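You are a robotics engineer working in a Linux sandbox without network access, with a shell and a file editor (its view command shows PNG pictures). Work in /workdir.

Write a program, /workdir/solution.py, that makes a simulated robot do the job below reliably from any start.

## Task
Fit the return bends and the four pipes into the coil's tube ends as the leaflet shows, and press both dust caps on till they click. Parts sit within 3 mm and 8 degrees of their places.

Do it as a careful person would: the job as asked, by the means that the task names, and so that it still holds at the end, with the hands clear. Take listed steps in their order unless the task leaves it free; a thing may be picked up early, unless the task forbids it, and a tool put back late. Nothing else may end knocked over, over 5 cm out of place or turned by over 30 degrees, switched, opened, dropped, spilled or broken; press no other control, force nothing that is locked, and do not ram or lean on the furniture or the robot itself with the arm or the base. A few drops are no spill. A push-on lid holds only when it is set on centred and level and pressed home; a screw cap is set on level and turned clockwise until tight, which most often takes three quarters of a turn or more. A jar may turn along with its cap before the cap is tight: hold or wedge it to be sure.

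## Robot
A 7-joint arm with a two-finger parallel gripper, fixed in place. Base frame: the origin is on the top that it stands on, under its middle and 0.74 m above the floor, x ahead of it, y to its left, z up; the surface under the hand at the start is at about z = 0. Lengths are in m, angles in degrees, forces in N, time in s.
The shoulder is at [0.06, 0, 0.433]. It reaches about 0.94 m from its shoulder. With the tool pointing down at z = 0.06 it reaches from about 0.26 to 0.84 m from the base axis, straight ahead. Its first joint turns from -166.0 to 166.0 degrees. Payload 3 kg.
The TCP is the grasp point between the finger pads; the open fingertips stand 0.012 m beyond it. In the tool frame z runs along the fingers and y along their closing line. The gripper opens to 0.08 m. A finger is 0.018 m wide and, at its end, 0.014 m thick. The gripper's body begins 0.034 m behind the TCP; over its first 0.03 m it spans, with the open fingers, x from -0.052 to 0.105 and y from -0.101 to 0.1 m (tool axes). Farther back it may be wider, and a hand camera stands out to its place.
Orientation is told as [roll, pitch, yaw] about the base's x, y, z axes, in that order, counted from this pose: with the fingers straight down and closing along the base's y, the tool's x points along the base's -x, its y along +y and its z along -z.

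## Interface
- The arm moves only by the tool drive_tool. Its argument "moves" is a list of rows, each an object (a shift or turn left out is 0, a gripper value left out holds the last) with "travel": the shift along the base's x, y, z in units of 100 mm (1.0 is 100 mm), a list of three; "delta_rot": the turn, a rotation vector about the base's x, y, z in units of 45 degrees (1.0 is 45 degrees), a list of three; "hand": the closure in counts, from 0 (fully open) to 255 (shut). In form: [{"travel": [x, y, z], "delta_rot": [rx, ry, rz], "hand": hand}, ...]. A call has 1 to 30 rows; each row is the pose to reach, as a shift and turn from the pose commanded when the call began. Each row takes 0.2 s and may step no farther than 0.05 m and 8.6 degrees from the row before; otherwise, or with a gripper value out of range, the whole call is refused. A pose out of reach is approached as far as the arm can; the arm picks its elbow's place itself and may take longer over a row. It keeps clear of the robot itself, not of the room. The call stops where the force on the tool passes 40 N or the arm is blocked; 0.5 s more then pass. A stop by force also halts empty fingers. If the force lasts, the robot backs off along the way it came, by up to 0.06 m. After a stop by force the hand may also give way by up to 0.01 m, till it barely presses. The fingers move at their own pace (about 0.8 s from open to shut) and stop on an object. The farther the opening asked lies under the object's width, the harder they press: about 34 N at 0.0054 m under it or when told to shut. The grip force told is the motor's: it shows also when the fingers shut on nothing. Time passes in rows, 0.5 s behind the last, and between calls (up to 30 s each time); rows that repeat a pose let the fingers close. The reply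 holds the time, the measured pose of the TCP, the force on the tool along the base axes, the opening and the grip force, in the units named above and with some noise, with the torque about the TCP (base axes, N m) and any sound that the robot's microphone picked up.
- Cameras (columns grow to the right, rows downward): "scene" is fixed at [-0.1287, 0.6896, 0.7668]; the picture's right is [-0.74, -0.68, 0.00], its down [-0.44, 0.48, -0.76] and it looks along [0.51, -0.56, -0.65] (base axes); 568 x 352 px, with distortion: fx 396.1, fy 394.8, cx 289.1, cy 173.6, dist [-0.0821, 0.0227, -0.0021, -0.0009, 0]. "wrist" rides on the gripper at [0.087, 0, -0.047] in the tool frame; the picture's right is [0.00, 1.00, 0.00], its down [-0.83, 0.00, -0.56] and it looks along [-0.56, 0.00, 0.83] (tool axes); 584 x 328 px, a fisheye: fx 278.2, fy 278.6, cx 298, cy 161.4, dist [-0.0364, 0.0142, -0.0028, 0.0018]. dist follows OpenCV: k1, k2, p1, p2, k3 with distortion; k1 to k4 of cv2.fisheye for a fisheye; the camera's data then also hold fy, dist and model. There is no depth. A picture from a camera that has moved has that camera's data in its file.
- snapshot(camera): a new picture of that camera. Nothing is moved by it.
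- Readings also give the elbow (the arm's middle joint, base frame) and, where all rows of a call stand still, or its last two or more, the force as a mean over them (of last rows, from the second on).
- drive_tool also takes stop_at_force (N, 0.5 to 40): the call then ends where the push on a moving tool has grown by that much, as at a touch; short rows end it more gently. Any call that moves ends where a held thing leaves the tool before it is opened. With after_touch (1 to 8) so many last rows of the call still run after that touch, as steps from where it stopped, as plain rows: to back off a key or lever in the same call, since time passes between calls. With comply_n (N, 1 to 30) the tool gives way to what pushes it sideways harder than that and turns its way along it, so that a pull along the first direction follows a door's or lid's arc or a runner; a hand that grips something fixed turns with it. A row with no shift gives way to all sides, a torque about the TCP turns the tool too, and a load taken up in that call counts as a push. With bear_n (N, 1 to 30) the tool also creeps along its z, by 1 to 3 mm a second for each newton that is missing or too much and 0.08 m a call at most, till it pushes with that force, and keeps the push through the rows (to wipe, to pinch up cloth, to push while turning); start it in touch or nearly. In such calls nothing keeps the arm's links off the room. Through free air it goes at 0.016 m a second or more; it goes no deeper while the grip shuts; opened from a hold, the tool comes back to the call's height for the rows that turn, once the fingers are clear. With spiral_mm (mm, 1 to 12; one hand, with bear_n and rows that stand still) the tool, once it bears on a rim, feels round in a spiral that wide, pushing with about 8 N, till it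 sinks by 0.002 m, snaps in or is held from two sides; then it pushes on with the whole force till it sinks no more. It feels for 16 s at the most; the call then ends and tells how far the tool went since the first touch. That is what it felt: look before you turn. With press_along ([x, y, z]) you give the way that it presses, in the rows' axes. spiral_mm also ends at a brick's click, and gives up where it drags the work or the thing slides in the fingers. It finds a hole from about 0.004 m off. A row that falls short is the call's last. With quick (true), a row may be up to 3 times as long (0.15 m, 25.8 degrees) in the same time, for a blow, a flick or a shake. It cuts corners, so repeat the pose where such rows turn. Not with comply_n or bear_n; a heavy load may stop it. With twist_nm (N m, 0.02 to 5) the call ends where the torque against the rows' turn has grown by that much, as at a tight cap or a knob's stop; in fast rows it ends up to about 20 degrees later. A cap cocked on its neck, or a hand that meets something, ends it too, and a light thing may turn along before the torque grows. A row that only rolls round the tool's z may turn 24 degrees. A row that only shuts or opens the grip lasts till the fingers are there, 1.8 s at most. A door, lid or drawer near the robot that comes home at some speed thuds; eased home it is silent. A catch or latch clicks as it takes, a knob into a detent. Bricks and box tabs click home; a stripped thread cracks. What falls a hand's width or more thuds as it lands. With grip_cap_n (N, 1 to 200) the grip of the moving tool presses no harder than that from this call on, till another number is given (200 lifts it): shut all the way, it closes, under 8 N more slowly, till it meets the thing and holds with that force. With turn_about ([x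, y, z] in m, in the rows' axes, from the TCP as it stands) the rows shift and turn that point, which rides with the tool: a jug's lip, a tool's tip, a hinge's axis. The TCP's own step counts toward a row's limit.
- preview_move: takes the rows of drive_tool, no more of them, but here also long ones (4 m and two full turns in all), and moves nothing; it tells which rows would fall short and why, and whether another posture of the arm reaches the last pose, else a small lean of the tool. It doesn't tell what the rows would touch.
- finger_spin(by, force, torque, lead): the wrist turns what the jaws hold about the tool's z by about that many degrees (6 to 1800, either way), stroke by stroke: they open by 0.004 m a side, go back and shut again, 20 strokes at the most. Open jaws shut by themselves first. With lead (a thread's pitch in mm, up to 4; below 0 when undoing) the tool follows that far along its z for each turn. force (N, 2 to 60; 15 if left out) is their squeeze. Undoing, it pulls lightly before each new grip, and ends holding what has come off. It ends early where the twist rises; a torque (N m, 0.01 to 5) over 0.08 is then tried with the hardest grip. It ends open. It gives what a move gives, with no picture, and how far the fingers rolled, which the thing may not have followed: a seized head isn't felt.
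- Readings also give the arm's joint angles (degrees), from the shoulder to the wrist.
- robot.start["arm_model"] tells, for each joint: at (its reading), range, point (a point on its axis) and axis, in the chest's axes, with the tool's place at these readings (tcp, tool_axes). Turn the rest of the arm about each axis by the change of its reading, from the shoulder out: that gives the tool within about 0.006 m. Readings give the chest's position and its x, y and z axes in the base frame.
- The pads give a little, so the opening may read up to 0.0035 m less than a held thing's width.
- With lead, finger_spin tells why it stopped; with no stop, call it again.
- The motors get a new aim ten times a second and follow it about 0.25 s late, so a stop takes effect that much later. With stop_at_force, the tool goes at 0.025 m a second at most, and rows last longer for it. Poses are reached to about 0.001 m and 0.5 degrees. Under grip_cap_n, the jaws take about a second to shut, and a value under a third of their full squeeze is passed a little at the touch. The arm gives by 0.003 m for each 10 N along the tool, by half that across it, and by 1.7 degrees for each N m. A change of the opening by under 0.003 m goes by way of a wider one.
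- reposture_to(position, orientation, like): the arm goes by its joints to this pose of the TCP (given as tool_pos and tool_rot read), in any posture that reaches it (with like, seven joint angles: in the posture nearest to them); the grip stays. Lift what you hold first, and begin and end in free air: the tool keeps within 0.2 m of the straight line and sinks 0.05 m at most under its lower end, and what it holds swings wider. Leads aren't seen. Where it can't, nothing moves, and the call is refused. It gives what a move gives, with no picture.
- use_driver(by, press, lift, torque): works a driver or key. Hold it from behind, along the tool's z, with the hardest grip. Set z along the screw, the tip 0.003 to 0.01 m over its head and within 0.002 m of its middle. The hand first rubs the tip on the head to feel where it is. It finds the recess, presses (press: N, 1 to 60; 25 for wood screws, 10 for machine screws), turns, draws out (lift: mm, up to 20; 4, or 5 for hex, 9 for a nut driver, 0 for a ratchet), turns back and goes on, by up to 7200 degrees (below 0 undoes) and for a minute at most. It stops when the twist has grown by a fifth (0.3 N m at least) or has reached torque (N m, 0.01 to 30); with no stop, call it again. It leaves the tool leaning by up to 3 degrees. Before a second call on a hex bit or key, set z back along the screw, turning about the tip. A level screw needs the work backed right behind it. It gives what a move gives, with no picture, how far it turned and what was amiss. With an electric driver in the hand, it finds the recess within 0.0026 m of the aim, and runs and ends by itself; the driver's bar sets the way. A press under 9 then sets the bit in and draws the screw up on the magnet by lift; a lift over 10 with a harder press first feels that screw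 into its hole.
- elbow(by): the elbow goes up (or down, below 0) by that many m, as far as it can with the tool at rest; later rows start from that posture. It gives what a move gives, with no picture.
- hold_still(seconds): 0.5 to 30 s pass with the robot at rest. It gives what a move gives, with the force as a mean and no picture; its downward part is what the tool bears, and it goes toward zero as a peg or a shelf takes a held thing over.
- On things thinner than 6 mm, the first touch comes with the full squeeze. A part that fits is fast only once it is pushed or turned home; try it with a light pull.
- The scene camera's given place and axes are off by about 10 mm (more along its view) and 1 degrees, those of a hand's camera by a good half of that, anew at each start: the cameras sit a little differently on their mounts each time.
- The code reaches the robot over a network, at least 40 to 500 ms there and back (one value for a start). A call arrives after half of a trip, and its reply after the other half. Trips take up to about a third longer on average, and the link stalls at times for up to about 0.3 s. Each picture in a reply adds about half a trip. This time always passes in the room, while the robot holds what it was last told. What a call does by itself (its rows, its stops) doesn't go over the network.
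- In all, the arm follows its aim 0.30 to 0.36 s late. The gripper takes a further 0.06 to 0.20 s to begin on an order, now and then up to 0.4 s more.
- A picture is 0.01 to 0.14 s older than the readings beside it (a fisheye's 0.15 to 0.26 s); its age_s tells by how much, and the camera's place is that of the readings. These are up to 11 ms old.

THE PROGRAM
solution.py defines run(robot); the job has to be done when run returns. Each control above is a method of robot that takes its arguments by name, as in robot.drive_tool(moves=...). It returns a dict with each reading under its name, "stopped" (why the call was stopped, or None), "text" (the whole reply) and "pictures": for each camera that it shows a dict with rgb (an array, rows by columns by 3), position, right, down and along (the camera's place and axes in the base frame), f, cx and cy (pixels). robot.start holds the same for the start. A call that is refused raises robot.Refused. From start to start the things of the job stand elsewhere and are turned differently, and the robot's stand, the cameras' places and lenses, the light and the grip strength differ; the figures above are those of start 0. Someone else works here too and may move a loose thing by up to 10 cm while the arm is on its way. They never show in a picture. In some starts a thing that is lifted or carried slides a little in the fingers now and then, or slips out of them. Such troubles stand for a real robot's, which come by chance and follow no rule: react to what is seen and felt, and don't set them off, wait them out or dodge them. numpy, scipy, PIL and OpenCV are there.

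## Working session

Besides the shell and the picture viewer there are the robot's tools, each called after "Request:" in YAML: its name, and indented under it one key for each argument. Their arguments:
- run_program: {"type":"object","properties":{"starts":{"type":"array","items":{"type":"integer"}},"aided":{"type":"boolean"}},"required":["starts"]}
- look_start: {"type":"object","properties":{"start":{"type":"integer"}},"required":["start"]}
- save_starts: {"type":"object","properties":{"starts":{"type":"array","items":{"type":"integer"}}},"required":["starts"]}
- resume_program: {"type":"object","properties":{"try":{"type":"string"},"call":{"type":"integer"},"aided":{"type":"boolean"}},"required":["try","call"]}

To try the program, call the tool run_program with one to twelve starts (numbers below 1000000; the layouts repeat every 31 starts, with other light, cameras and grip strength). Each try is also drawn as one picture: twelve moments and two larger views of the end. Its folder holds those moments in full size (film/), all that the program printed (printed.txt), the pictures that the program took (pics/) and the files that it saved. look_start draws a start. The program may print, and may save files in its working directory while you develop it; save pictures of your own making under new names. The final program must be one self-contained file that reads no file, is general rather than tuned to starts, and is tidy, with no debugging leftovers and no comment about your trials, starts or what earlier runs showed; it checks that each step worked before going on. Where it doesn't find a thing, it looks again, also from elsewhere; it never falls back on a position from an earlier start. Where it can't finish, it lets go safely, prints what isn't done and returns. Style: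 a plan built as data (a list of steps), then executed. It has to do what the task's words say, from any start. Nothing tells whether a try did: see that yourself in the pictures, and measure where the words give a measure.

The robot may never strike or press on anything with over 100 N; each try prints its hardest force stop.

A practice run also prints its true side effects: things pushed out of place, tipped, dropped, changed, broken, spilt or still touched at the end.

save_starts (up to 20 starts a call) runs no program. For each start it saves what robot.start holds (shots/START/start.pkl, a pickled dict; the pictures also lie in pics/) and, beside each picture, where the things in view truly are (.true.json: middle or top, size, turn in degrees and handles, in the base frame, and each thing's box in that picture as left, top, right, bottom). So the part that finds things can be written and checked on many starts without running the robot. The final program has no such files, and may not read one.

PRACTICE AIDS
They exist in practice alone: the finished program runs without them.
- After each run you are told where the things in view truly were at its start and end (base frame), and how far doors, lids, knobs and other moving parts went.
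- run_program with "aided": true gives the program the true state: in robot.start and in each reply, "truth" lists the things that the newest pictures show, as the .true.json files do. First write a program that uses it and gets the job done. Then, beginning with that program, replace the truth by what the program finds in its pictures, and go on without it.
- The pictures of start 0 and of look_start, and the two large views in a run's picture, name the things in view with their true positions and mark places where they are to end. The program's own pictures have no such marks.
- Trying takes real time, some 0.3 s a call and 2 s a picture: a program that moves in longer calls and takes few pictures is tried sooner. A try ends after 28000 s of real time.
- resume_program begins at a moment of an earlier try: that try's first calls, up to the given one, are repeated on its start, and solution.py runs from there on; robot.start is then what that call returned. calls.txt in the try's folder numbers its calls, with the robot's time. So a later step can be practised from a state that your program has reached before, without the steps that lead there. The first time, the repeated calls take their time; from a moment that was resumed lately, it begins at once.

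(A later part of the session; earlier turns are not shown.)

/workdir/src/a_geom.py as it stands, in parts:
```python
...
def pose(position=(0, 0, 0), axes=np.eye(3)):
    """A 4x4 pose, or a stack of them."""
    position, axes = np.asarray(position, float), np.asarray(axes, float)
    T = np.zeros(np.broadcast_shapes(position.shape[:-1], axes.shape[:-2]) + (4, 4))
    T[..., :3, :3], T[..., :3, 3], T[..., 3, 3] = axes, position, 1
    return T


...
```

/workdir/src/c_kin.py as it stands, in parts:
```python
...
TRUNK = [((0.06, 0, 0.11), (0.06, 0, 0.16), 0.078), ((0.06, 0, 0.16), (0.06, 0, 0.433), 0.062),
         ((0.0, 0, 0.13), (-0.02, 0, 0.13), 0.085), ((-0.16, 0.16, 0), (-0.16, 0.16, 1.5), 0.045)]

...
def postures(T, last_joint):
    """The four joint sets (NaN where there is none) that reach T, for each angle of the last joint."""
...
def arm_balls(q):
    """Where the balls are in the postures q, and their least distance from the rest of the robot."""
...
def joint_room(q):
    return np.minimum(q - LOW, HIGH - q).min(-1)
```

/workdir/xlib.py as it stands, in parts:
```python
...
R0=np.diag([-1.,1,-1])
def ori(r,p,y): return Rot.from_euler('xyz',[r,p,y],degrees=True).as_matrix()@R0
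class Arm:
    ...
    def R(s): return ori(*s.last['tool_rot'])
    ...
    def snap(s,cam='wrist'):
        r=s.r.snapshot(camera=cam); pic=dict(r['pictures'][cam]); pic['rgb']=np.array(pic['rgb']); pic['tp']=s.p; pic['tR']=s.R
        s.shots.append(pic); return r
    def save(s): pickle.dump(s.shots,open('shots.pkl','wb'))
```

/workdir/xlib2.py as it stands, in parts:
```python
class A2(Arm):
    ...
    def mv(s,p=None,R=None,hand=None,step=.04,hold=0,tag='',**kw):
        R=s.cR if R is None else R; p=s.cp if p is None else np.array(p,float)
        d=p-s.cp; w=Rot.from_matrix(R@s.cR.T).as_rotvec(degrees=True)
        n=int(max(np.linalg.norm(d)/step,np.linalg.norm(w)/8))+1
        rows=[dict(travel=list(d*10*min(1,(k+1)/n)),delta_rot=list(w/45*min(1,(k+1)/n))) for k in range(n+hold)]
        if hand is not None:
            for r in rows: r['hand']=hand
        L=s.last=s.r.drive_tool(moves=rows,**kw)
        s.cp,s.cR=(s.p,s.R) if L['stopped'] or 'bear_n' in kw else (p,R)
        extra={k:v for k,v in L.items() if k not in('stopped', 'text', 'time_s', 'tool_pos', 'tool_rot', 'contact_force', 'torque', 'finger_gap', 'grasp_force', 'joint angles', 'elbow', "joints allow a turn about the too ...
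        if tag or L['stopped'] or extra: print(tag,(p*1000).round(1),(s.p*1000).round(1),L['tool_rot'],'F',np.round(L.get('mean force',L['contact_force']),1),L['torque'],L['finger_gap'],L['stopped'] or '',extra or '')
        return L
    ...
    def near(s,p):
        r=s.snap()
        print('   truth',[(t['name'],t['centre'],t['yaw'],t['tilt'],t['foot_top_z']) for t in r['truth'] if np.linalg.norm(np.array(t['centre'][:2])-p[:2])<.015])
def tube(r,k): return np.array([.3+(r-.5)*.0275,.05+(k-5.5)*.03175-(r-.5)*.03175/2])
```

View /workdir/pics/a.png

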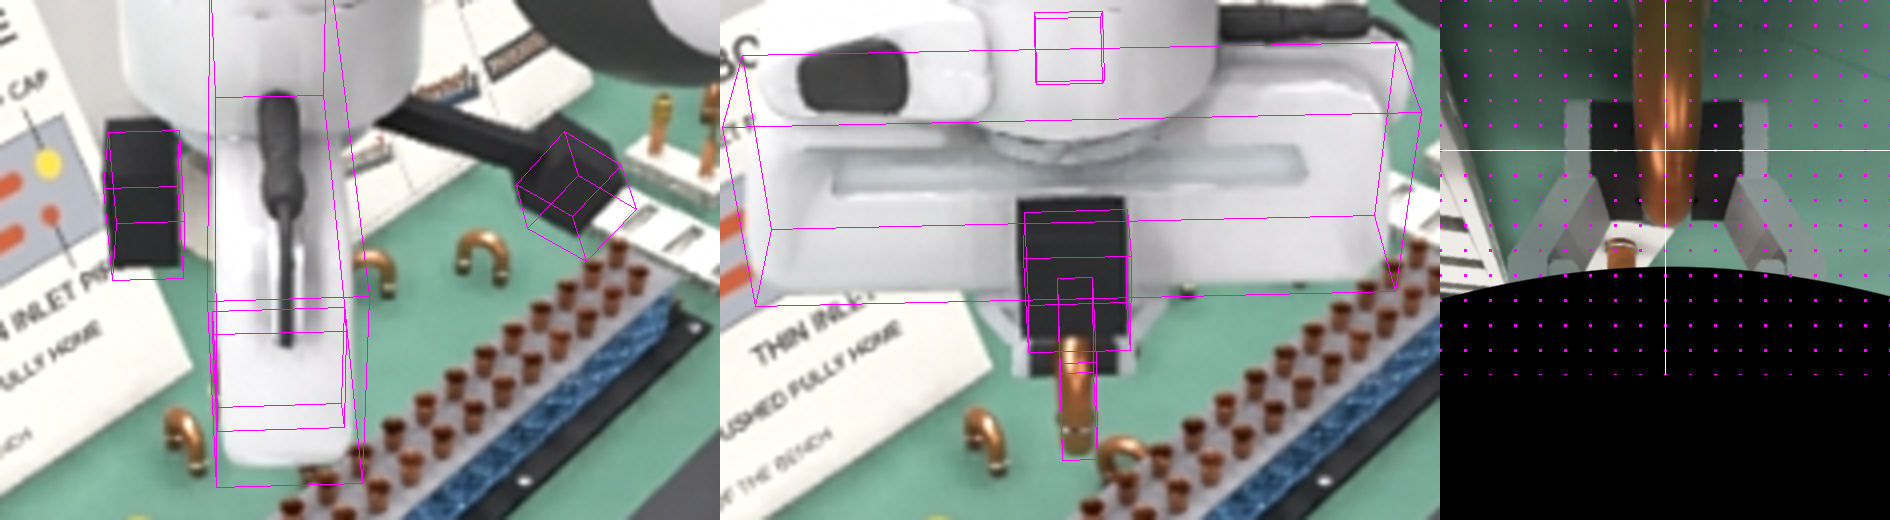

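```bash
cd /workdir; sed -i 's/(-0.16, 0.16, 1.5), 0.045)/(-0.16, 0.16, 1.5), 0.028)/' src/c_kin.py
cat > xlib3.py <<'E'
def best(T,near=None):
    Q=postures(T,np.arange(-205,116,2.)).reshape(-1,7); Q=Q[joint_room(Q)>1]
    if not len(Q): return None,0
    gap=arm_balls(Q)[1]
    c=np.maximum(0,.07-gap)*100+np.maximum(0,12-joint_room(Q))*.2+abs(Q[:,2])/90+abs(Q[:,4])/90
    if near is not None: c+=abs(Q-near).sum(1)/400
    return Q[c.argmin()],gap[c.argmin()]
def rep(s,p,R):
    q,g=best(pose(p,R),s.last['joint angles'])
    try:
        s.last=s.r.reposture_to(position=list(p),orientation=list(Rot.from_matrix(R@R0.T).as_euler('xyz',degrees=True)),like=list(q))
    except s.r.Refused as e:
        print('refused',s.last['joint angles'],q.round(),g,e); s.mv(p,R,tag='instead'); print(s.last['joint angles']); return
    if abs(q-s.last['joint angles']).max()>3 or s.last['stopped']: print('rep',q.round(),g.round(3),s.last['joint angles'],s.last['stopped'])
    s.cp,s.cR=np.array(p,float),R
A2.rep=rep
E
sed -n '/^def run/,$p' solution.py > e1.py; cat src/a_geom.py src/c_kin.py xlib.py xlib2.py xlib3.py e1.py > solution.py
cat > last.sh <<'E'
d=$(ls -d runs/* | tail -1); echo $d; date; cut -c1-260 $d/printed.txt | tr -s ' ' | tr -d ','
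E
```

```text
(no output)
```

Request:
run_program:
  starts: [0]
  aided: true

```text
start 0: the program ran to its end; ended at 243 s after 161 calls; force stops 3, the hardest at 41 N; side effects: none; picture: runs/006_start0/film.png
truly, at the start (base frame, m): thin inlet pipe middle [0.35, 0.43, 0.044], turned -90.0 degrees; outlet pipe middle [0.4, 0.43, 0.039], turned -90.0 degrees; thin inlet pipe middle [0.35, -0.33, 0.044], turned -90.0 degrees; outlet pipe middle [0.4, -0.33, 0.039], turned -90.0 degrees; return bend middle [0.445, 0.182, 0.022], turned 167.0 degrees; return bend middle [0.248, -0.372, 0.022], turned -41.0 degrees; return bend middle [0.272, 0.425, 0.022], turned 19.0 degrees; return bend middle [0.418, -0.113, 0.022], turned 14.0 degrees; return bend middle [0.186, 0.33, 0.022], turned -67.0 degrees; return bend middle [0.34, -0.427, 0.022], turned 51.0 degrees; return bend middle [0.457, 0.044, 0.022], turned 36.0 degrees; return bend middle [0.469, -0.036, 0.022], turned -138.0 degrees; return bend middle [0.355, 0.139, 0.027], turned 21.0 degrees; return bend middle [0.404, -0.442, 0.022], turned -96.0 degrees; dust cap middle [0.41, 0.259, 0.008], turned -19.0 degrees; circuit chart middle [0.607, 0.324, 0.133], turned -92.0 degrees
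truly, at the end (base frame, m): thin inlet pipe middle [0.286, 0.233, 0.1], turned -136.0 degrees; outlet pipe middle [0.308, 0.214, 0.101], turned -93.0 degrees; thin inlet pipe middle [0.35, -0.33, 0.044], turned -90.0 degrees; outlet pipe middle [0.4, -0.33, 0.039], turned -90.0 degrees; return bend middle [0.445, 0.182, 0.022], turned 167.0 degrees; return bend middle [0.248, -0.372, 0.022], turned -41.0 degrees; return bend middle [0.272, 0.425, 0.022], turned 19.0 degrees; return bend middle [0.314, -0.085, 0.084], turned -90.0 degrees; return bend middle [0.186, 0.33, 0.022], turned -67.0 degrees; return bend middle [0.34, -0.427, 0.022], turned 51.0 degrees; return bend middle [0.3, 0.034, 0.084], turned -30.0 degrees; return bend middle [0.3, 0.066, 0.084], turned 150.0 degrees; return bend middle [0.355, 0.139, 0.027], turned 21.0 degrees; return bend middle [0.404, -0.442, 0.022], turned -96.0 degrees; dust cap middle [0.41, 0.258, 0.008], turned -17.0 degrees; circuit chart middle [0.607, 0.324, 0.133], turned -92.0 degrees
rdest at 41 N'}
pull [410. 259.  19.] [414.9 261.3  28.2] [0.3, 2.3, 29.7] F [4.4 2.6 8. ] [-0.11, 0.17, 0.01] 0.0 stopped in row 3: the force on the tool passed its limit at 40 N (the readings are from after the stop); the commanded pose is now the measured one {'stops so far': '3, the hardest at 41 N', 'stopped in row 3': 'the force on the tool passed its limit at 40 N (the readings are from after the stop); the commanded pose is now the measured one'}
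 [410. 259. 170.] [410.5 258.9 169.9] [0.5, 1.7, 29.7] F [-0.9 -0.3  0.4] [0.02, -0.02, 0.01] 0.0  {'stops so far': '3, the hardest at 41 N'}
   truth [('dust cap', [0.41, 0.258, 0.008], -17.0, 0, [0.0, 0.016])]
rep [ 39.   4.   2. 167.  -1.   9. -49.] 0.076 [34.9, 3.6, 5.1, 167.2, -1.6, 9.0, -48.5] None
over [313.8 216.7 149.6] [313.4 216.7 149.4] [0.0, -0.1, 89.8] F [-0.6  0.2  0.7] [-0.01, -0.04, -0.02] 0.0  {'stops so far': '3, the hardest at 41 N'}
   truth [('outlet pipe', [0.305, 0.212, 0.101], -92.0, 20, [0.066, 0.137])]
d1 [313.8 216.7 144.6] [313.7 216.9 146.3] [0.1, 0.0, 89.9] F [-1.5 -0.8  6.1] [-0.06, 0.12, 0.01] 0.0001  {'stops so far': '3, the hardest at 41 N'}
d3 [313.8 216.7 142.6] [313.6 217.2 145.9] [0.2, 0.0, 89.9] F [-2.8 -1.6 11.4] [-0.13, 0.22, -0.01] 0.0002  {'stops so far': '3, the hardest at 41 N'}
d5 [313.8 216.7 140.6] [313.4 217.3 145.5] [0.2, 0.0, 89.9] F [-3.2 -1.7 14.4] [-0.12, 0.23, -0.02] 0.0002  {'stops so far': '3, the hardest at 41 N'}
d7 [313.8 216.7 138.6] [313.7 217.2 145. ] [0.3, 0.1, 89.9] F [-3.6 -2.5 20.5] [-0.24, 0.33, -0.01] 0.0003  {'stops so far': '3, the hardest at 41 N'}
d9 [313.8 216.7 136.6] [314.3 217.5 144.9] [0.4, 0.1, 89.9] F [-3.4 -2.3 24.1] [-0.25, 0.41, -0.01] 0.0005  {'stops so far': '3, the hardest at 41 N'}
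   truth [('outlet pipe', [0.305, 0.212, 0.099], -92.0, 20, [0.064, 0.135])]
pull [313.8 216.7 146.9] [313.4 216.3 146.6] [0.0, -0.1, 89.8] F [-0.1 -0.5 -0.1] [-0.01, 0.01, 0.02] 0.0  {'stops so far': '3, the hardest at 41 N'}
back [313.8 216.7 144.9] [314.1 216.8 146.5] [0.0, -0.1, 89.8] F [-0.8 -0.6  4.9] [-0.02, 0.04, 0.0] 0.0  {'stops so far': '3, the hardest at 41 N'}
open [313.8 216.7 144.9] [314.2 216.9 146.5] [0.0, -0.1, 89.8] F [-0.2  0.2  0.3] [0.01, 0.05, 0.02] 0.036  {'stops so far': '3, the hardest at 41 N'}
 [313.8 216.7 174.9] [313.3 217.2 174.8] [0.0, -0.1, 89.8] F [-0.1 -0.5  0. ] [0.02, 0.03, -0.03] 0.036  {'stops so far': '3, the hardest at 41 N'}
   truth [('outlet pipe', [0.308, 0.214, 0.101], -93.0, 12, [0.066, 0.137])]
```

```bash
cd /workdir; sh last.sh | sed -E 's/^(d[0-9]+|pull|back|open|shut) \[[^]]*\]/\1/' | head -n -10
```

```text
runs/006_start0
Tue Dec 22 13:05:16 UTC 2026
pick [457. 44. 35.] [457.2 44.4 34.6] [0.2 0.0 36.0] F [ 0.2 0. -0.1] [0.02 -0.04 -0.01] 0.0388 
shut [457.1 44.3 34.6] [0.2 -0.1 36.0] F [-0.1 0. 0.2] [0.01 -0.01 0.02] 0.0121 
pull [457.2 44.5 38.7] [0.1 -0.1 36.0] F [-0.2 -0. -0.2] [-0.01 0.03 -0.02] 0.0121 
 truth [('return bend' [0.457 0.044 0.156] 36.0 0 [0.134 0.178])]
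refused [2.2 10.5 3.6 155.4 -2.1 14.1 -28.2] [ -19. 13. 35. 154. 152. -16. -107.] 0.053810464392807136 it found no way there; nothing moved
instead [300. 34.1 170. ] [302.2 33.9 169.7] [0.0 0.0 -29.6] F [-0.1 0.4 0. ] [-0.02 0.0 0.01] 0.0119 
[125.3 46.3 -83.5 173.8 90.6 45.9 -16.6]
over [300. 34.1 112.6] [302.4 34.6 111.2] [0.0 -0.1 -29.5] F [-0.3 1.1 -0.1] [0.03 -0.01 -0.01] 0.0119 
 truth [('return bend' [0.302 0.035 0.098] -30.0 0 [0.076 0.12])]
d1 [301.9 33.6 108.9] [-0.1 0.0 -29.5] F [-2.6 1.1 6.2] [-0.04 -0.01 0.02] 0.0119 
d3 [301.5 33.7 108.4] [-0.1 0.0 -29.5] F [-4.4 0.7 10.5] [0.01 0.03 -0.04] 0.0119 
d5 [301.2 33.9 102.7] [-0.1 0.2 -29.5] F [-4.1 0.4 1. ] [-0.01 0.14 -0.07] 0.0119 
d7 [301.1 34. 101. ] [-0.1 0.2 -29.5] F [-5.1 0.5 1.8] [0.02 0.12 -0.04] 0.0119 
d9 [301. 33.9 98.9] [-0.2 0.0 -29.6] F [-3.8 -0.4 1. ] [-0.01 0.06 -0.07] 0.0118 
d11 [301.1 34. 97.6] [-0.1 0.1 -29.6] F [-6.2 1.4 4. ] [-0.02 0.09 -0.05] 0.0118 
d13 [301. 34.1 97.5] [-0.1 -0.1 -29.6] F [-4.5 0.1 7.4] [-0.03 -0.01 -0.07] 0.0119 
d15 [301.1 34. 97.5] [0.0 -0.1 -29.6] F [-7.6 3.6 15. ] [0.01 -0.02 -0.04] 0.0119 
d17 [301.3 33.7 96.8] [-0.1 -0.2 -29.6] F [-5.4 2.4 19.6] [-0.02 -0.05 -0.04] 0.0118 
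d19 [301.6 33.6 95.8] [-0.1 -0.3 -29.6] F [-5.2 2.8 26.2] [-0.01 0.0 -0.06] 0.0118 
 truth [('return bend' [0.3 0.034 0.084] -30.0 0 [0.062 0.106])]
pull [301.6 33.5 96.3] [-0.2 0.0 -29.6] F [-3. -1.1 -1.2] [-0.02 0.09 -0.05] 0.0118 
back [301.5 33.5 95.8] [-0.2 -0.1 -29.6] F [-3.7 -0.3 6.4] [-0.05 -0.01 -0.01] 0.0118 
open [301.5 33.4 95.8] [-0.1 -0.1 -29.5] F [-0.2 -0.1 0.2] [-0.03 0.06 -0.01] 0.0266 
 truth [('return bend' [0.3 0.034 0.084] -30.0 0 [0.062 0.106])]
pick [469. -36. 35.] [469.4 -35.9 34.8] [-0.2 0.1 41.9] F [ 0.2 1.6 -0.8] [0.01 0.0 -0.02] 0.0388 
shut [469.2 -35.9 34.8] [-0.2 0.1 41.9] F [ 0.1 -0.1 0. ] [0.0 0.0 0.01] 0.0119 
pull [469.1 -36.1 38.6] [-0.2 0.1 41.9] F [-0.1 -0.2 -0.2] [-0.02 -0.01 0.02] 0.0119 
 truth [('return bend' [0.468 -0.036 0.157] -138.0 0 [0.135 0.179])]
refused [-6.0 11.3 0.8 153.8 -1.3 14.9 -45.9] [-11. 14. 35. 153. 151. -17. -99.] 0.05320791372875881 it found no way there; nothing moved
instead [300. 67.9 170. ] [300.2 67.9 170.4] [0.1 -0.2 -29.8] F [-0.2 0.5 0.2] [-0.03 0.0 0.01] 0.0119 
[130.2 33.7 -85.3 173.3 84.8 33.6 -8.1]
over [300. 67.9 112.6] [300.5 68.3 112.1] [0.1 -0.2 -29.8] F [0.4 0.3 0. ] [-0.01 -0.01 -0.03] 0.0119 
 truth [('return bend' [0.3 0.068 0.1] 150.0 0 [0.077 0.122])]
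d1 [299.9 67.9 108.1] [0.0 -0.2 -29.8] F [ 0.1 -1. 1.8] [-0.03 0.0 0.01] 0.0119 
d3 [299.9 66.9 107.4] [-0.1 -0.2 -29.8] F [-0.6 -2.1 4.7] [-0.01 0.02 0.06] 0.0119 
d5 [299.9 67.2 103.5] [-0.2 0.0 -30.0] F [ 1.1 -2.5 0.7] [-0.12 -0.02 0.02] 0.0118 
d7 [300.1 67.1 101.5] [-0.1 0.1 -30.0] F [-0.8 -2.3 0.5] [-0.06 0.02 0.01] 0.0118 
d9 [300. 67.1 99.8] [-0.2 0.0 -30.0] F [-0.1 -4.1 1.6] [-0.1 -0.02 0.0] 0.0118 
d11 [300.1 67. 98.3] [-0.2 0.0 -29.9] F [-0.3 -4.6 1.5] [-0.1 0.03 -0.02] 0.0118 
d13 [300. 66.9 96.9] [-0.1 0.0 -29.9] F [ 1. -3. 2.5] [-0.03 0.01 -0.02] 0.0118 
d15 [300.3 66.9 96.7] [-0.1 0.1 -29.9] F [-0.4 -3.5 9.9] [0.01 0.1 -0.02] 0.0118 
d17 [300.2 66.7 96.6] [0.1 0.0 -30.0] F [ 0.1 -1.2 17.1] [0.02 0.0 -0.01] 0.0118 
d19 [300. 66.4 95.8] [0.1 -0.1 -30.0] F [-1.2 -1.2 22.2] [0.03 0.0 -0.02] 0.0118 
d21 [300.2 66.4 95.6] [0.0 -0.1 -30.0] F [-3.4 -1.2 27.3] [0.01 -0.02 0.03] 0.0119 
 truth [('return bend' [0.3 0.066 0.084] 150.0 1 [0.062 0.106])]
pull [300.5 66.8 96.8] [-0.2 0.0 -29.9] F [-0.6 -4.2 -1.8] [-0.12 0.03 0.02] 0.0119 
back [300.5 66.8 96.4] [-0.2 0.0 -29.9] F [-1.3 -3.7 1.8] [-0.09 0.02 -0.01] 0.0119 
open [302.1 70.1 97.2] [0.1 0.0 -29.8] F [3.3 5.3 2.8] [-0.02 -0.02 0.0] 0.0252 
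 truth [('return bend' [0.3 0.066 0.084] 150.0 0 [0.062 0.106])]
pick [ 418. -113. 28.] [ 418.6 -113.4 33.5] [0.4 0.0 103.7] F [-0.1 0. -0.7] [0.02 -0.02 -0.04] 0.0641 stopped in row 9: the force on the tool passed its limit at 40 N (the readings are from after the stop); the commanded pose is now the measured one
shut [ 418.7 -113.3 33.8] [0.4 0.0 103.8] F [0.1 0. 0.4] [-0.02 0.01 -0.01] 0.0425 {'stops so far': '1 the hardest at 40 N'}
pull [ 418.4 -112.9 33.7] [0.4 0.1 103.8] F [ 0.5 -0.9 2.8] [-0.02 0.07 0.05] 0.0425 {'stops so far': '1 the hardest at 40 N'}
 [ 418. -113. 170.] [ 417.5 -112.8 170.5] [0.4 0.0 103.7] F [ 0.4 -1.6 -0.1] [-0.01 -0.03 -0.01] 0.0425 {'stops so far': '1 the hardest at 40 N'}
 truth [('return bend' [0.417 -0.112 0.159] 14.0 0 [0.137 0.181])]
refused [-21.9 7.7 3.8 159.7 -3.1 13.0 -118.9] [ -44. 16. 33. 150. 152. -19. -165.] 0.051759128041664396 it found no way there; nothing moved
instead [313.8 -84.9 170. ] [313.6 -85. 170.4] [0.0 -0.1 0.2] F [-0.3 0.2 0.5] [0.04 -0.01 0.0] 0.0425 {'stops so far': '1 the hardest at 40 N'}
[91.0 33.9 -83.2 170.4 82.6 33.9 -72.1]
over [313.8 -84.9 105.6] [313. -84.9 105.8] [-0.1 -0.2 0.2] F [-1. 0.5 -0.6] [0.03 0.02 0.01] 0.0425 {'stops so far': '1 the hardest at 40 N'}
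 truth [('return bend' [0.313 -0.085 0.094] -90.0 1 [0.072 0.117])]
d1 [313. -84.7 101.6] [-0.1 -0.1 0.2] F [ 0.4 0.1 -0.2] [0.03 -0.01 0.0] 0.0425 {'stops so far': '1 the hardest at 40 N'}
d3 [313.1 -84.7 99.5] [-0.1 -0.1 0.2] F [ 0.1 -0. -0.4] [-0.02 0.03 -0.02] 0.0425 {'stops so far': '1 the hardest at 40 N'}
d5 [313.2 -84.6 97.5] [-0.1 -0.1 0.2] F [-0.1 -0.2 -0.2] [0.01 -0.03 -0.01] 0.0425 {'stops so far': '1 the hardest at 40 N'}
d7 [313.2 -84.7 96. ] [0.0 -0.1 0.2] F [-0.1 -0.1 2.6] [0.05 0.02 -0.03] 0.0425 {'stops so far': '1 the hardest at 40 N'}
d9 [313.2 -84.8 95.8] [0.2 -0.2 0.2] F [0.1 0.4 9.7] [0.19 0.04 -0.01] 0.0425 {'stops so far': '1 the hardest at 40 N'}
d11 [313.2 -84.9 95.7] [0.3 -0.2 0.2] F [ 0.3 0.6 14.1] [0.26 0.02 -0.02] 0.0425 {'stops so far': '1 the hardest at 40 N'}
d13 [313.3 -85.1 95.6] [0.4 -0.2 0.2] F [ 0. 1.4 21.1] [0.36 0.0 0.0] 0.0425 {'stops so far': '1 the hardest at 40 N'}
d15 [313.3 -85.2 95.5] [0.4 -0.2 0.1] F [ 0.5 3.8 28.2] [0.38 0.01 0.0] 0.0425 {'stops so far': '1 the hardest at 40 N'}
 truth [('return bend' [0.314 -0.085 0.084] -90.0 0 [0.062 0.106])]
pull [313.4 -84.8 97.6] [-0.1 -0.1 0.2] F [-0.2 0.3 -0.5] [0.01 0.01 -0.01] 0.0425 {'stops so far': '1 the hardest at 40 N'}
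back [313.3 -84.8 95.9] [-0.1 -0.2 0.2] F [-0.2 0.1 1. ] [0.07 0.02 0.03] 0.0425 {'stops so far': '1 the hardest at 40 N'}
open [313.3 -84.8 95.9] [-0.1 -0.1 0.2] F [ 0. -0.1 0.5] [0.01 0.06 0.0] 0.055 {'stops so far': '1 the hardest at 40 N'}
 [313.8 -84.9 125.5] [312.8 -84.5 125.1] [-0.1 -0.2 0.2] F [-0.3 0.5 0.6] [-0.03 0.01 0.02] 0.055 {'stops so far': '1 the hardest at 40 N'}
 truth [('return bend' [0.314 -0.085 0.084] -90.0 0 [0.062 0.106])]
 [313.8 -84.9 170. ] [312.7 -85.2 169.7] [-0.1 -0.1 0.2] F [-0.3 0.2 0.9] [-0.01 -0.01 -0.02] 0.055 {'stops so far': '1 the hardest at 40 N'}
pick [400. 430. 55.] [399.7 430.5 55.7] [0.0 0.0 90.1] F [0. 0.4 0.2] [0.01 -0.02 0.03] 0.0396 {'stops so far': '1 the hardest at 40 N'}
shut [399.7 430.4 55.7] [0.0 0.0 90.1] F [-0.1 -0.1 -0. ] [0.01 -0.03 0.02] 0.0181 {'stops so far': '1 the hardest at 40 N'}
pull [399.7 430. 59.1] [0.0 0.0 90.1] F [ 0. -0. -0.2] [0.01 0.02 -0.02] 0.0181 {'stops so far': '1 the hardest at 40 N'}
 [400. 430. 170.] [399.3 429.6 171.2] [0.0 0.0 90.1] F [ 0.5 0.2 -0.3] [0.01 -0.03 0.02] 0.0181 {'stops so far': '1 the hardest at 40 N'}
 truth [('outlet pipe' [0.4 0.43 0.155] -90.0 0 [0.122 0.188])]
over [313.8 216.7 126.6] [314.4 216.7 126.7] [0.0 0.0 90.1] F [ 0.1 0.3 -0.5] [-0.04 0.02 -0.01] 0.0181 {'stops so far': '1 the hardest at 40 N'}
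 truth [('outlet pipe' [0.314 0.217 0.11] -90.0 0 [0.077 0.144])]
d1 [314.2 217. 121.7] [0.0 0.0 90.1] F [-0.7 0.1 -0.2] [0.01 0.0 0.02] 0.0181 {'stops so far': '1 the hardest at 40 N'}
d3 [314. 216.8 119.6] [0.1 0.0 90.1] F [-1.1 -0.5 -0.2] [0.0 0.04 0.0] 0.0181 {'stops so far': '1 the hardest at 40 N'}
d5 [313.9 216.9 117.7] [0.0 0.0 90.1] F [-0.3 -0.1 -0.5] [0.0 0.04 -0.01] 0.0181 {'stops so far': '1 the hardest at 40 N'}
d7 [313.8 216.9 115.4] [0.0 0.0 90.1] F [-0.2 -0. -0.5] [-0.01 -0.02 0.03] 0.0181 {'stops so far': '1 the hardest at 40 N'}
d9 [313.9 216.7 113.5] [0.0 0.0 90.1] F [ 0.2 0. -0.4] [-0.01 -0.01 0.01] 0.0176 {'stops so far': '1 the hardest at 40 N'}
d11 [313.9 216.9 112.2] [0.0 0.0 90.1] F [ 0.1 -0.3 -0.1] [0.01 0.02 0.01] 0.0176 {'stops so far': '1 the hardest at 40 N'}
d13 [313.9 216.9 111.7] [0.0 0.0 90.1] F [-0.9 -0.5 4.9] [-0.02 0.01 -0.01] 0.0176 {'stops so far': '1 the hardest at 40 N'}
d15 [314.1 217.1 111.6] [0.0 0.0 90.1] F [-2.3 -1.4 11.9] [-0.05 0.08 -0.01] 0.0176 {'stops so far': '1 the hardest at 40 N'}
d17 [314.4 217.6 111.4] [0.0 -0.1 90.1] F [-3. -1.6 17.4] [-0.06 0.09 0.0] 0.0178 {'stops so far': '1 the hardest at 40 N'}
d19 [314.4 217.8 111.3] [-0.1 -0.1 90.1] F [-2.4 -1.1 20.4] [-0.04 0.08 -0.03] 0.0178 {'stops so far': '1 the hardest at 40 N'}
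d21 [314.4 218.2 110.6] [-0.1 -0.1 90.1] F [-3.1 -0.9 25.6] [-0.05 0.11 -0.05] 0.0178 {'stops so far': '1 the hardest at 40 N'}
 truth [('outlet pipe' [0.314 0.218 0.095] -90.0 2 [0.061 0.129])]
pull [313.7 217.4 112.3] [0.0 -0.1 90.1] F [ 1.1 1.1 -1. ] [0.03 -0.03 0.0] 0.0178 {'stops so far': '1 the hardest at 40 N'}
back [314.2 217.1 111. ] [0.0 0.0 90.1] F [-1. 0.5 0.5] [0.04 0.01 -0.02] 0.0178 {'stops so far': '1 the hardest at 40 N'}
open [314.2 217.1 110.9] [0.0 0.0 90.1] F [-0.2 -0.1 0.1] [-0.01 -0.03 0.0] 0.0269 {'stops so far': '1 the hardest at 40 N'}
 [313.8 216.7 140.6] [313.5 216.4 140.3] [0.0 0.0 90.1] F [-0.6 -0.4 1.1] [-0.02 -0.02 0.01] 0.0269 {'stops so far': '1 the hardest at 40 N'}
 truth [('outlet pipe' [0.314 0.217 0.095] -90.0 0 [0.062 0.129])]
 [313.8 216.7 170. ] [313.6 216.6 169.7] [0.0 0.0 90.1] F [0.1 0.2 0.4] [0.02 0.05 0.02] 0.0269 {'stops so far': '1 the hardest at 40 N'}
pick [350. 430. 55.] [349.8 430.5 54.8] [0.0 0.0 90.1] F [0.4 0. 0.3] [0.04 -0.02 0.02] 0.0387 {'stops so far': '1 the hardest at 40 N'}
shut [349.8 430.6 54.8] [0.0 0.0 90.1] F [0. 0.1 0.1] [0.0 0.01 0.01] 0.0112 {'stops so far': '1 the hardest at 40 N'}
pull [349.8 430.4 58.5] [0.0 0.0 90.1] F [-0.1 -0.2 -0. ] [-0.01 -0.01 -0.01] 0.0112 {'stops so far': '1 the hardest at 40 N'}
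 [350. 430. 170.] [349.5 430.6 169.7] [0.0 0.0 90.1] F [-0.2 -0.4 1.3] [0.02 -0.02 0.02] 0.0112 {'stops so far': '1 the hardest at 40 N'}
 truth [('thin inlet pipe' [0.35 0.43 0.159] -90.0 1 [0.121 0.197])]
rep [ 45. 3. 1. 169. -0. 9. 1.] 0.075 [50.2 2.9 -4.2 168.6 0.2 8.5 0.5] None
over [286.2 232.6 126.6] [286.3 232. 126.6] [-0.1 0.1 44.9] F [ 0.2 0.2 -0.5] [0.01 0.01 0.04] 0.0112 {'stops so far': '1 the hardest at 40 N'}
 truth [('thin inlet pipe' [0.286 0.232 0.116] -135.0 1 [0.078 0.154])]
d1 [286.3 232.3 121.7] [-0.1 0.1 44.8] F [ 0.3 0.1 -0.2] [-0.03 0.03 0.04] 0.0112 {'stops so far': '1 the hardest at 40 N'}
d3 [286.2 232.7 120. ] [0.0 0.0 44.9] F [-0.9 1.6 2.1] [0.04 0.04 0.0] 0.0112 {'stops so far': '1 the hardest at 40 N'}
d5 [286.3 232.8 117.7] [-0.1 0.1 44.8] F [ 0.2 0. -0.2] [0.05 0.04 0.03] 0.0112 {'stops so far': '1 the hardest at 40 N'}
d7 [286.1 232.6 115.8] [-0.1 0.1 44.8] F [0.2 0. 0.2] [-0.01 -0.02 0.03] 0.0112 {'stops so far': '1 the hardest at 40 N'}
d9 [286.1 232.8 113.7] [-0.1 0.1 44.8] F [0.1 0.4 0. ] [0.01 0.02 0.0] 0.0112 {'stops so far': '1 the hardest at 40 N'}
d11 [286.1 233. 112.2] [-0.2 0.1 44.9] F [-0.5 0.2 0.9] [-0.02 -0.05 0.02] 0.0112 {'stops so far': '1 the hardest at 40 N'}
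d13 [286.1 233.1 110.7] [-0.2 0.0 44.9] F [-1. 0.8 2.7] [-0.04 -0.03 0.02] 0.0112 {'stops so far': '1 the hardest at 40 N'}
d15 [286.6 233.2 110.6] [-0.2 0.0 44.9] F [-2.7 1.5 8.5] [-0.09 -0.02 -0.03] 0.0112 {'stops so far': '1 the hardest at 40 N'}
d17 [286.6 233.4 110.5] [-0.3 -0.1 44.9] F [-1.3 -0.1 14.6] [-0.04 -0.06 0.03] 0.0112 {'stops so far': '1 the hardest at 40 N'}
d19 [287.2 233.6 110.2] [-0.3 -0.2 44.9] F [-3.5 0.6 20.1] [-0.08 -0.04 0.01] 0.0112 {'stops so far': '1 the hardest at 40 N'}
d21 [287.5 234.5 109.7] [-0.4 -0.3 44.8] F [-2.4 -1.5 24.4] [-0.12 -0.14 0.0] 0.0112 {'stops so far': '1 the hardest at 40 N'}
 truth [('thin inlet pipe' [0.287 0.234 0.1] -136.0 3 [0.062 0.138])]
pull [286. 233. 111.7] [-0.1 0.0 44.9] F [ 1. 1.6 -0.3] [0.04 -0.06 0.0] 0.0112 {'stops so far': '1 the hardest at 40 N'}
back [286.1 233.1 110.4] [-0.3 0.0 44.9] F [-0.7 1.5 3.1] [-0.04 -0.1 0.02] 0.0112 {'stops so far': '1 the hardest at 40 N'}
open [285.1 234.1 110.8] [-0.2 -0.1 45.2] F [-5.8 5.4 3.5] [-0.15 -0.25 0.04] 0.0251 {'stops so far': '1 the hardest at 40 N'}
 [286.2 232.6 139.7] [286. 232.2 139. ] [0.1 0.0 45.0] F [-1. 0.1 0.1] [0.0 0.0 -0.03] 0.0261 {'stops so far': '1 the hardest at 40 N'}
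 truth [('thin inlet pipe' [0.286 0.233 0.1] -136.0 0 [0.062 0.138])]
 [286.2 232.6 170. ] [286.4 233. 170.3] [0.0 -0.1 45.0] F [-0.3 0.6 -1. ] [0.03 0.03 0.01] 0.0261 {'stops so far': '1 the hardest at 40 N'}
pick [410. 259. 15.] [413.2 261. 47.3] [0.2 1.8 29.9] F [3.7 1.5 2.7] [-0.24 0.51 -0.11] 0.048 stopped in row 9: the force on the tool passed its limit at 41 N (the readings are from after the stop); the commanded pose is now the measured one {'stops so
shut [415.5 262.3 48.4] [0.3 1.0 29.8] F [1.4 0.8 1.2] [-0.11 0.22 -0.03] 0.0 {'stops so far': '2 the hardest at 41 N'}
pull [414.9 261.3 28.2] [0.3 2.3 29.7] F [4.4 2.6 8. ] [-0.11 0.17 0.01] 0.0 stopped in row 3: the force on the tool passed its limit at 40 N (the readings are from after the stop); the commanded pose is now the measured one {'stops so fa
 [410. 259. 170.] [410.5 258.9 169.9] [0.5 1.7 29.7] F [-0.9 -0.3 0.4] [0.02 -0.02 0.01] 0.0 {'stops so far': '3 the hardest at 41 N'}
 truth [('dust cap' [0.41 0.258 0.008] -17.0 0 [0.0 0.016])]
rep [ 39. 4. 2. 167. -1. 9. -49.] 0.076 [34.9 3.6 5.1 167.2 -1.6 9.0 -48.5] None
over [313.8 216.7 149.6] [313.4 216.7 149.4] [0.0 -0.1 89.8] F [-0.6 0.2 0.7] [-0.01 -0.04 -0.02] 0.0 {'stops so far': '3 the hardest at 41 N'}
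 truth [('outlet pipe' [0.305 0.212 0.101] -92.0 20 [0.066 0.137])]
d1 [313.7 216.9 146.3] [0.1 0.0 89.9] F [-1.5 -0.8 6.1] [-0.06 0.12 0.01] 0.0001 {'stops so far': '3 the hardest at 41 N'}
```

```bash
cd /workdir
sed -i "s/'truth', 'pictures','mean force')}/'truth', 'pictures','mean force','stops so far') and not k.startswith('stopped in')}/; s/L\['stopped'\] or '',extra/(L['stopped'] or '')[:110],extra/" xlib2.py
cat > e2.py <<'E'
import sys
def run(robot):
    sys.stdout=open('log.txt','w',buffering=1)
    try: run2(robot)
    finally: sys.stdout=sys.__stdout__
def run2(robot):
    a=A2(robot)
    def pick(p,yaw,h=130,R=None):
        a.mv([*a.cp[:2],.19]); a.rep([*p[:2],.19],ori(0,0,yaw) if R is None else R); a.mv(p,hand=h,step=.02,hold=1); a.mv(hand=255,tag='shut'); a.snap(); a.mv([*p[:2],.19]); a.near(p)
    pick([.41,.259,.017],-20,100); a.rep([.2,.45,.19],ori(0,0,45)); a.mv([.2,.45,.017],step=.02); a.mv(hand=100)
    pick([.4,.43,.055],0); xy=tube(1,11)
    a.rep([*xy,.19],ori(0,0,45)); a.mv([*xy,.127],step=.02); a.mv([*xy,.105],step=.002,stop_at_force=8,tag='in'); a.mv(hand=140)
    pick([.2,.45,.018],45,100); a.rep([*xy,.19],ori(0,0,45)); z0=.129+.018; a.mv([*xy,z0+.006],hold=1,tag='over'); a.snap()
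    for d in (2,6,9,12,14,16,18,20,22):
        r=a.mv([*xy,z0-d/1000],step=.002,hold=2,tag='d%d'%d)
        if r['stopped'] or r['contact_force'][2]>28: break
    a.near(xy); z=a.p[2]; a.mv([*xy,z+.004],step=.002,hold=2,tag='pull');a.near(xy); a.mv([*xy,z],step=.002); a.mv(hand=140); a.mv([*xy,.19]); a.near(xy)
    for p,yaw in (([.186,.33,.04],113-30),([.272,.425,.04],19+45)):
        pick(p,yaw,60); a.mv(p,step=.02); a.mv(hand=100); a.mv([*p[:2],.1]); a.near(p)
    a.mv([*a.cp[:2],.25]); a.rep([.45,0,.25],ori(0,0,0)); a.rep([.12,-.42,.2],ori(0,0,-90))
    for yaw,pitch,roll in((-90,0,0),(-90,-45,0),(-90,-65,0),(-90,35,0),(0,0,-35)):
        a.mv([.10,-.5,.1],ori(roll,pitch,yaw),hand=200); a.mv([.10,-.5,.05]); a.mv([.10,-.5,0],step=.002,stop_at_force=3,tag='touch'); a.mv([.1,-.5,.1])
    a.save()
E
cat src/a_geom.py src/c_kin.py xlib.py xlib2.py xlib3.py e2.py > solution.py
cat > last.sh <<'E'
d=$(ls -d runs/* | tail -1); echo $d; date; cut -c1-260 $d/log.txt | tr -s ' ' | tr -d ','
E
```

```text
(no output)
```

Request:
run_program:
  starts: [0]
  aided: true

```text
start 0: the program ran to its end; ended at 157 s after 92 calls; force stops 0; side effects: none; picture: runs/007_start0/film.png
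truly, at the start (base frame, m): thin inlet pipe middle [0.35, 0.43, 0.044], turned -90.0 degrees; outlet pipe middle [0.4, 0.43, 0.039], turned -90.0 degrees; thin inlet pipe middle [0.35, -0.33, 0.044], turned -90.0 degrees; outlet pipe middle [0.4, -0.33, 0.039], turned -90.0 degrees; return bend middle [0.445, 0.182, 0.022], turned 167.0 degrees; return bend middle [0.248, -0.372, 0.022], turned -41.0 degrees; return bend middle [0.272, 0.425, 0.022], turned 19.0 degrees; return bend middle [0.418, -0.113, 0.022], turned 14.0 degrees; return bend middle [0.186, 0.33, 0.022], turned -67.0 degrees; return bend middle [0.34, -0.427, 0.022], turned 51.0 degrees; return bend middle [0.457, 0.044, 0.022], turned 36.0 degrees; return bend middle [0.469, -0.036, 0.022], turned -138.0 degrees; return bend middle [0.355, 0.139, 0.027], turned 21.0 degrees; return bend middle [0.404, -0.442, 0.022], turned -96.0 degrees; dust cap middle [0.41, 0.259, 0.008], turned -19.0 degrees; circuit chart middle [0.607, 0.324, 0.133], turned -92.0 degrees
truly, at the end (base frame, m): thin inlet pipe middle [0.35, 0.43, 0.044], turned -90.0 degrees; outlet pipe middle [0.314, 0.217, 0.095], turned -45.0 degrees; thin inlet pipe middle [0.35, -0.33, 0.044], turned -90.0 degrees; outlet pipe middle [0.4, -0.33, 0.039], turned -90.0 degrees; return bend middle [0.445, 0.182, 0.022], turned 167.0 degrees; return bend middle [0.248, -0.372, 0.022], turned -41.0 degrees; return bend middle [0.273, 0.427, 0.022], turned 64.0 degrees; return bend middle [0.418, -0.113, 0.022], turned 14.0 degrees; return bend middle [0.188, 0.327, 0.022], turned -97.0 degrees; return bend middle [0.34, -0.427, 0.022], turned 51.0 degrees; return bend middle [0.457, 0.044, 0.022], turned 36.0 degrees; return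 bend middle [0.469, -0.036, 0.022], turned -138.0 degrees; return bend middle [0.355, 0.139, 0.027], turned 21.0 degrees; return bend middle [0.404, -0.442, 0.022], turned -96.0 degrees; dust cap middle [0.314, 0.217, 0.124], turned 45.0 degrees
```

```bash
cd /workdir; sh last.sh | sed -E 's/^(d[0-9]+|pull|back|open|shut) \[[^]]*\]/\1/'
```

```text
runs/007_start0
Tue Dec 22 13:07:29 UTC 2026
shut [409.4 258.9 16.5] [0.0 -0.3 -19.8] F [-0. -0. 0.1] [0.01 -0.01 0.02] 0.0207 
 truth [('dust cap' [0.411 0.258 0.181] -19.0 0 [0.173 0.189])]
shut [400.3 430. 55.5] [-0.1 0.0 0.1] F [-0.2 -0.2 0. ] [-0.03 -0.05 -0.01] 0.0157 
 truth [('outlet pipe' [0.399 0.43 0.174] -90.0 0 [0.141 0.208])]
rep [ 33. -1. 7. 168. 1. 14. -5.] 0.079 [37.0 -1.2 3.6 167.6 -0.3 13.7 -4.1] None
in [313.8 216.7 105. ] [314.2 217. 111.6] [-0.1 0.1 44.8] F [0.7 0.5 1. ] [0.02 0.0 0.01] 0.0157 stopped in row 11: the force on the tool changed by as much as was asked; the commanded pose now lies on the r 
shut [200.2 450.1 18. ] [0.0 -0.1 45.0] F [-0.1 0.1 0.2] [0.01 0.01 0.0] 0.0205 
 truth [('dust cap' [0.202 0.45 0.18] 45.0 0 [0.172 0.188])]
rep [ 33. -1. 7. 168. 1. 14. -5.] 0.079 [40.0 -1.3 0.4 167.8 -0.2 13.5 -4.2] None
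over [313.8 216.7 153. ] [312.9 216.5 153. ] [0.0 -0.1 44.8] F [-1.5 0.5 -0.5] [-0.03 -0.02 0.01] 0.0205 
d2 [313.8 217.3 145.1] [0.0 0.0 44.7] F [ 0.1 0. -0.1] [0.01 0.06 -0.03] 0.0205 
d6 [313.8 217.1 141.4] [0.0 0.0 44.7] F [ 0. 0.2 -0.1] [0.0 0.0 0.0] 0.0205 
d9 [313.8 217.1 138.2] [0.0 0.0 44.7] F [-0.3 -0.3 -0.2] [-0.01 -0.04 -0.01] 0.0205 
d12 [313.8 217.1 135.3] [0.0 0.0 44.7] F [ 0.1 -0.2 0.1] [-0.03 -0.02 0.01] 0.0205 
d14 [313.7 216.9 134.2] [0.0 0.0 44.7] F [-0.5 -0.7 3. ] [-0.02 0.05 -0.03] 0.0205 {'heard': 'snap'}
d16 [313.8 217. 134.1] [0.0 0.0 44.7] F [-1.5 -1.3 9.1] [-0.09 0.11 0.03] 0.0205 
d18 [314.1 217.7 133.9] [0.0 -0.1 44.7] F [-2.2 -1.1 14.3] [-0.03 0.08 0.01] 0.0205 
d20 [314.8 217.8 133.7] [0.0 -0.3 44.7] F [-2.1 -1.1 19.8] [-0.02 0.06 0.0] 0.0205 
d22 [315.4 218.1 133.3] [-0.1 -0.5 44.7] F [-1.9 -0.5 24.9] [0.04 0.03 -0.03] 0.0205 
 truth [('outlet pipe' [0.315 0.218 0.095] -45.0 3 [0.061 0.129]) ('dust cap' [0.316 0.218 0.124] 45.0 2 [0.116 0.132])]
pull [313.9 216.9 137.3] [0.0 -0.2 44.7] F [ 1. 1.3 -1.2] [0.09 -0.06 0.0] 0.0205 
 truth [('outlet pipe' [0.314 0.217 0.099] -45.0 1 [0.065 0.132]) ('dust cap' [0.314 0.217 0.128] 45.0 1 [0.12 0.135])]
 truth [('outlet pipe' [0.314 0.217 0.095] -45.0 0 [0.062 0.129]) ('dust cap' [0.314 0.217 0.124] 45.0 0 [0.116 0.132])]
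rep [ 51. 1. 18. 164. -1. 15. -13.] 0.08 [43.9 1.1 24.7 164.5 -2.1 14.4 -12.2] None
shut [186. 330. 39.6] [0.0 -0.3 82.8] F [-0.1 0.2 0.2] [-0.01 -0.01 0.0] 0.0115 
 truth [('return bend' [0.187 0.328 0.173] -97.0 3 [0.15 0.195])]
 truth [('return bend' [0.188 0.327 0.022] -97.0 0 [0.0 0.044])]
shut [272.3 425.1 39.8] [0.1 -0.2 64.0] F [-0.2 0. 0.1] [0.0 0.0 0.0] 0.0116 
 truth [('return bend' [0.273 0.427 0.172] 64.0 0 [0.15 0.194])]
 truth [('return bend' [0.273 0.427 0.022] 64.0 0 [0.0 0.044])]
touch [ 100. -500. 0.] [ 100. -500.1 12.2] [0.1 0.1 -90.1] F [0.2 0.3 0.6] [0.02 -0.02 -0.01] 0.018 stopped in row 22: the force on the tool changed by as much as was asked; the commanded pose now lies on the r 
touch [ 100. -500. 0.] [ 101. -501.4 52. ] [-0.7 -44.2 -89.8] F [ 0.2 0.5 -0.1] [0.02 0.02 0.0] 0.018 {'out of reach approached as far as the arm can': 'row 1 (row 1: joint 2 5 at its end (1 is at the shoulder); short by 0.004 m and 1.0 degrees)'
 [ 100. -500. 100.] [ 101.4 -502. 152.8] [-0.9 -52.5 -89.8] F [-0.5 0.7 0. ] [0.02 -0.01 -0.01] 0.018 {'out of reach approached as far as the arm can': 'row 2 (row 2: joint 2 5 at its end (1 is at the shoulder); short by 0.001 m and 5.0 degrees)'}
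 [ 100. -500. 50.] [ 101.6 -502.5 145.4] [-1.0 -52.0 -89.7] F [ 1. -0.5 -0.2] [-0.02 0.01 0.02] 0.018 {'out of reach approached as far as the arm can': 'row 1 (row 1: joint 2 5 at its end (1 is at the shoulder); short by 0.018 m and 1.0 degrees)'}
touch [ 100. -500. 0.] [ 102.9 -503. 134.2] [-0.9 -51.4 -90.3] F [-0.6 0.2 0.6] [0.0 0.03 0.02] 0.018 {'out of reach approached as far as the arm can': 'row 8 (row 8: joint 2 5 at its end (1 is at the shoulder); short by 0.004 m and 1.0 degrees)'
touch [ 100. -500. 0.] [ 103.4 -502.8 134.7] [-1.1 48.6 -90.0] F [0.4 1.1 0.2] [0.01 -0.03 -0.03] 0.018 
touch [ 100. -500. 0.] [ 103.1 -503.5 134.4] [-36.9 11.2 -7.9] F [ 0.3 -0.2 -0.9] [0.02 -0.01 -0.03] 0.018 
```

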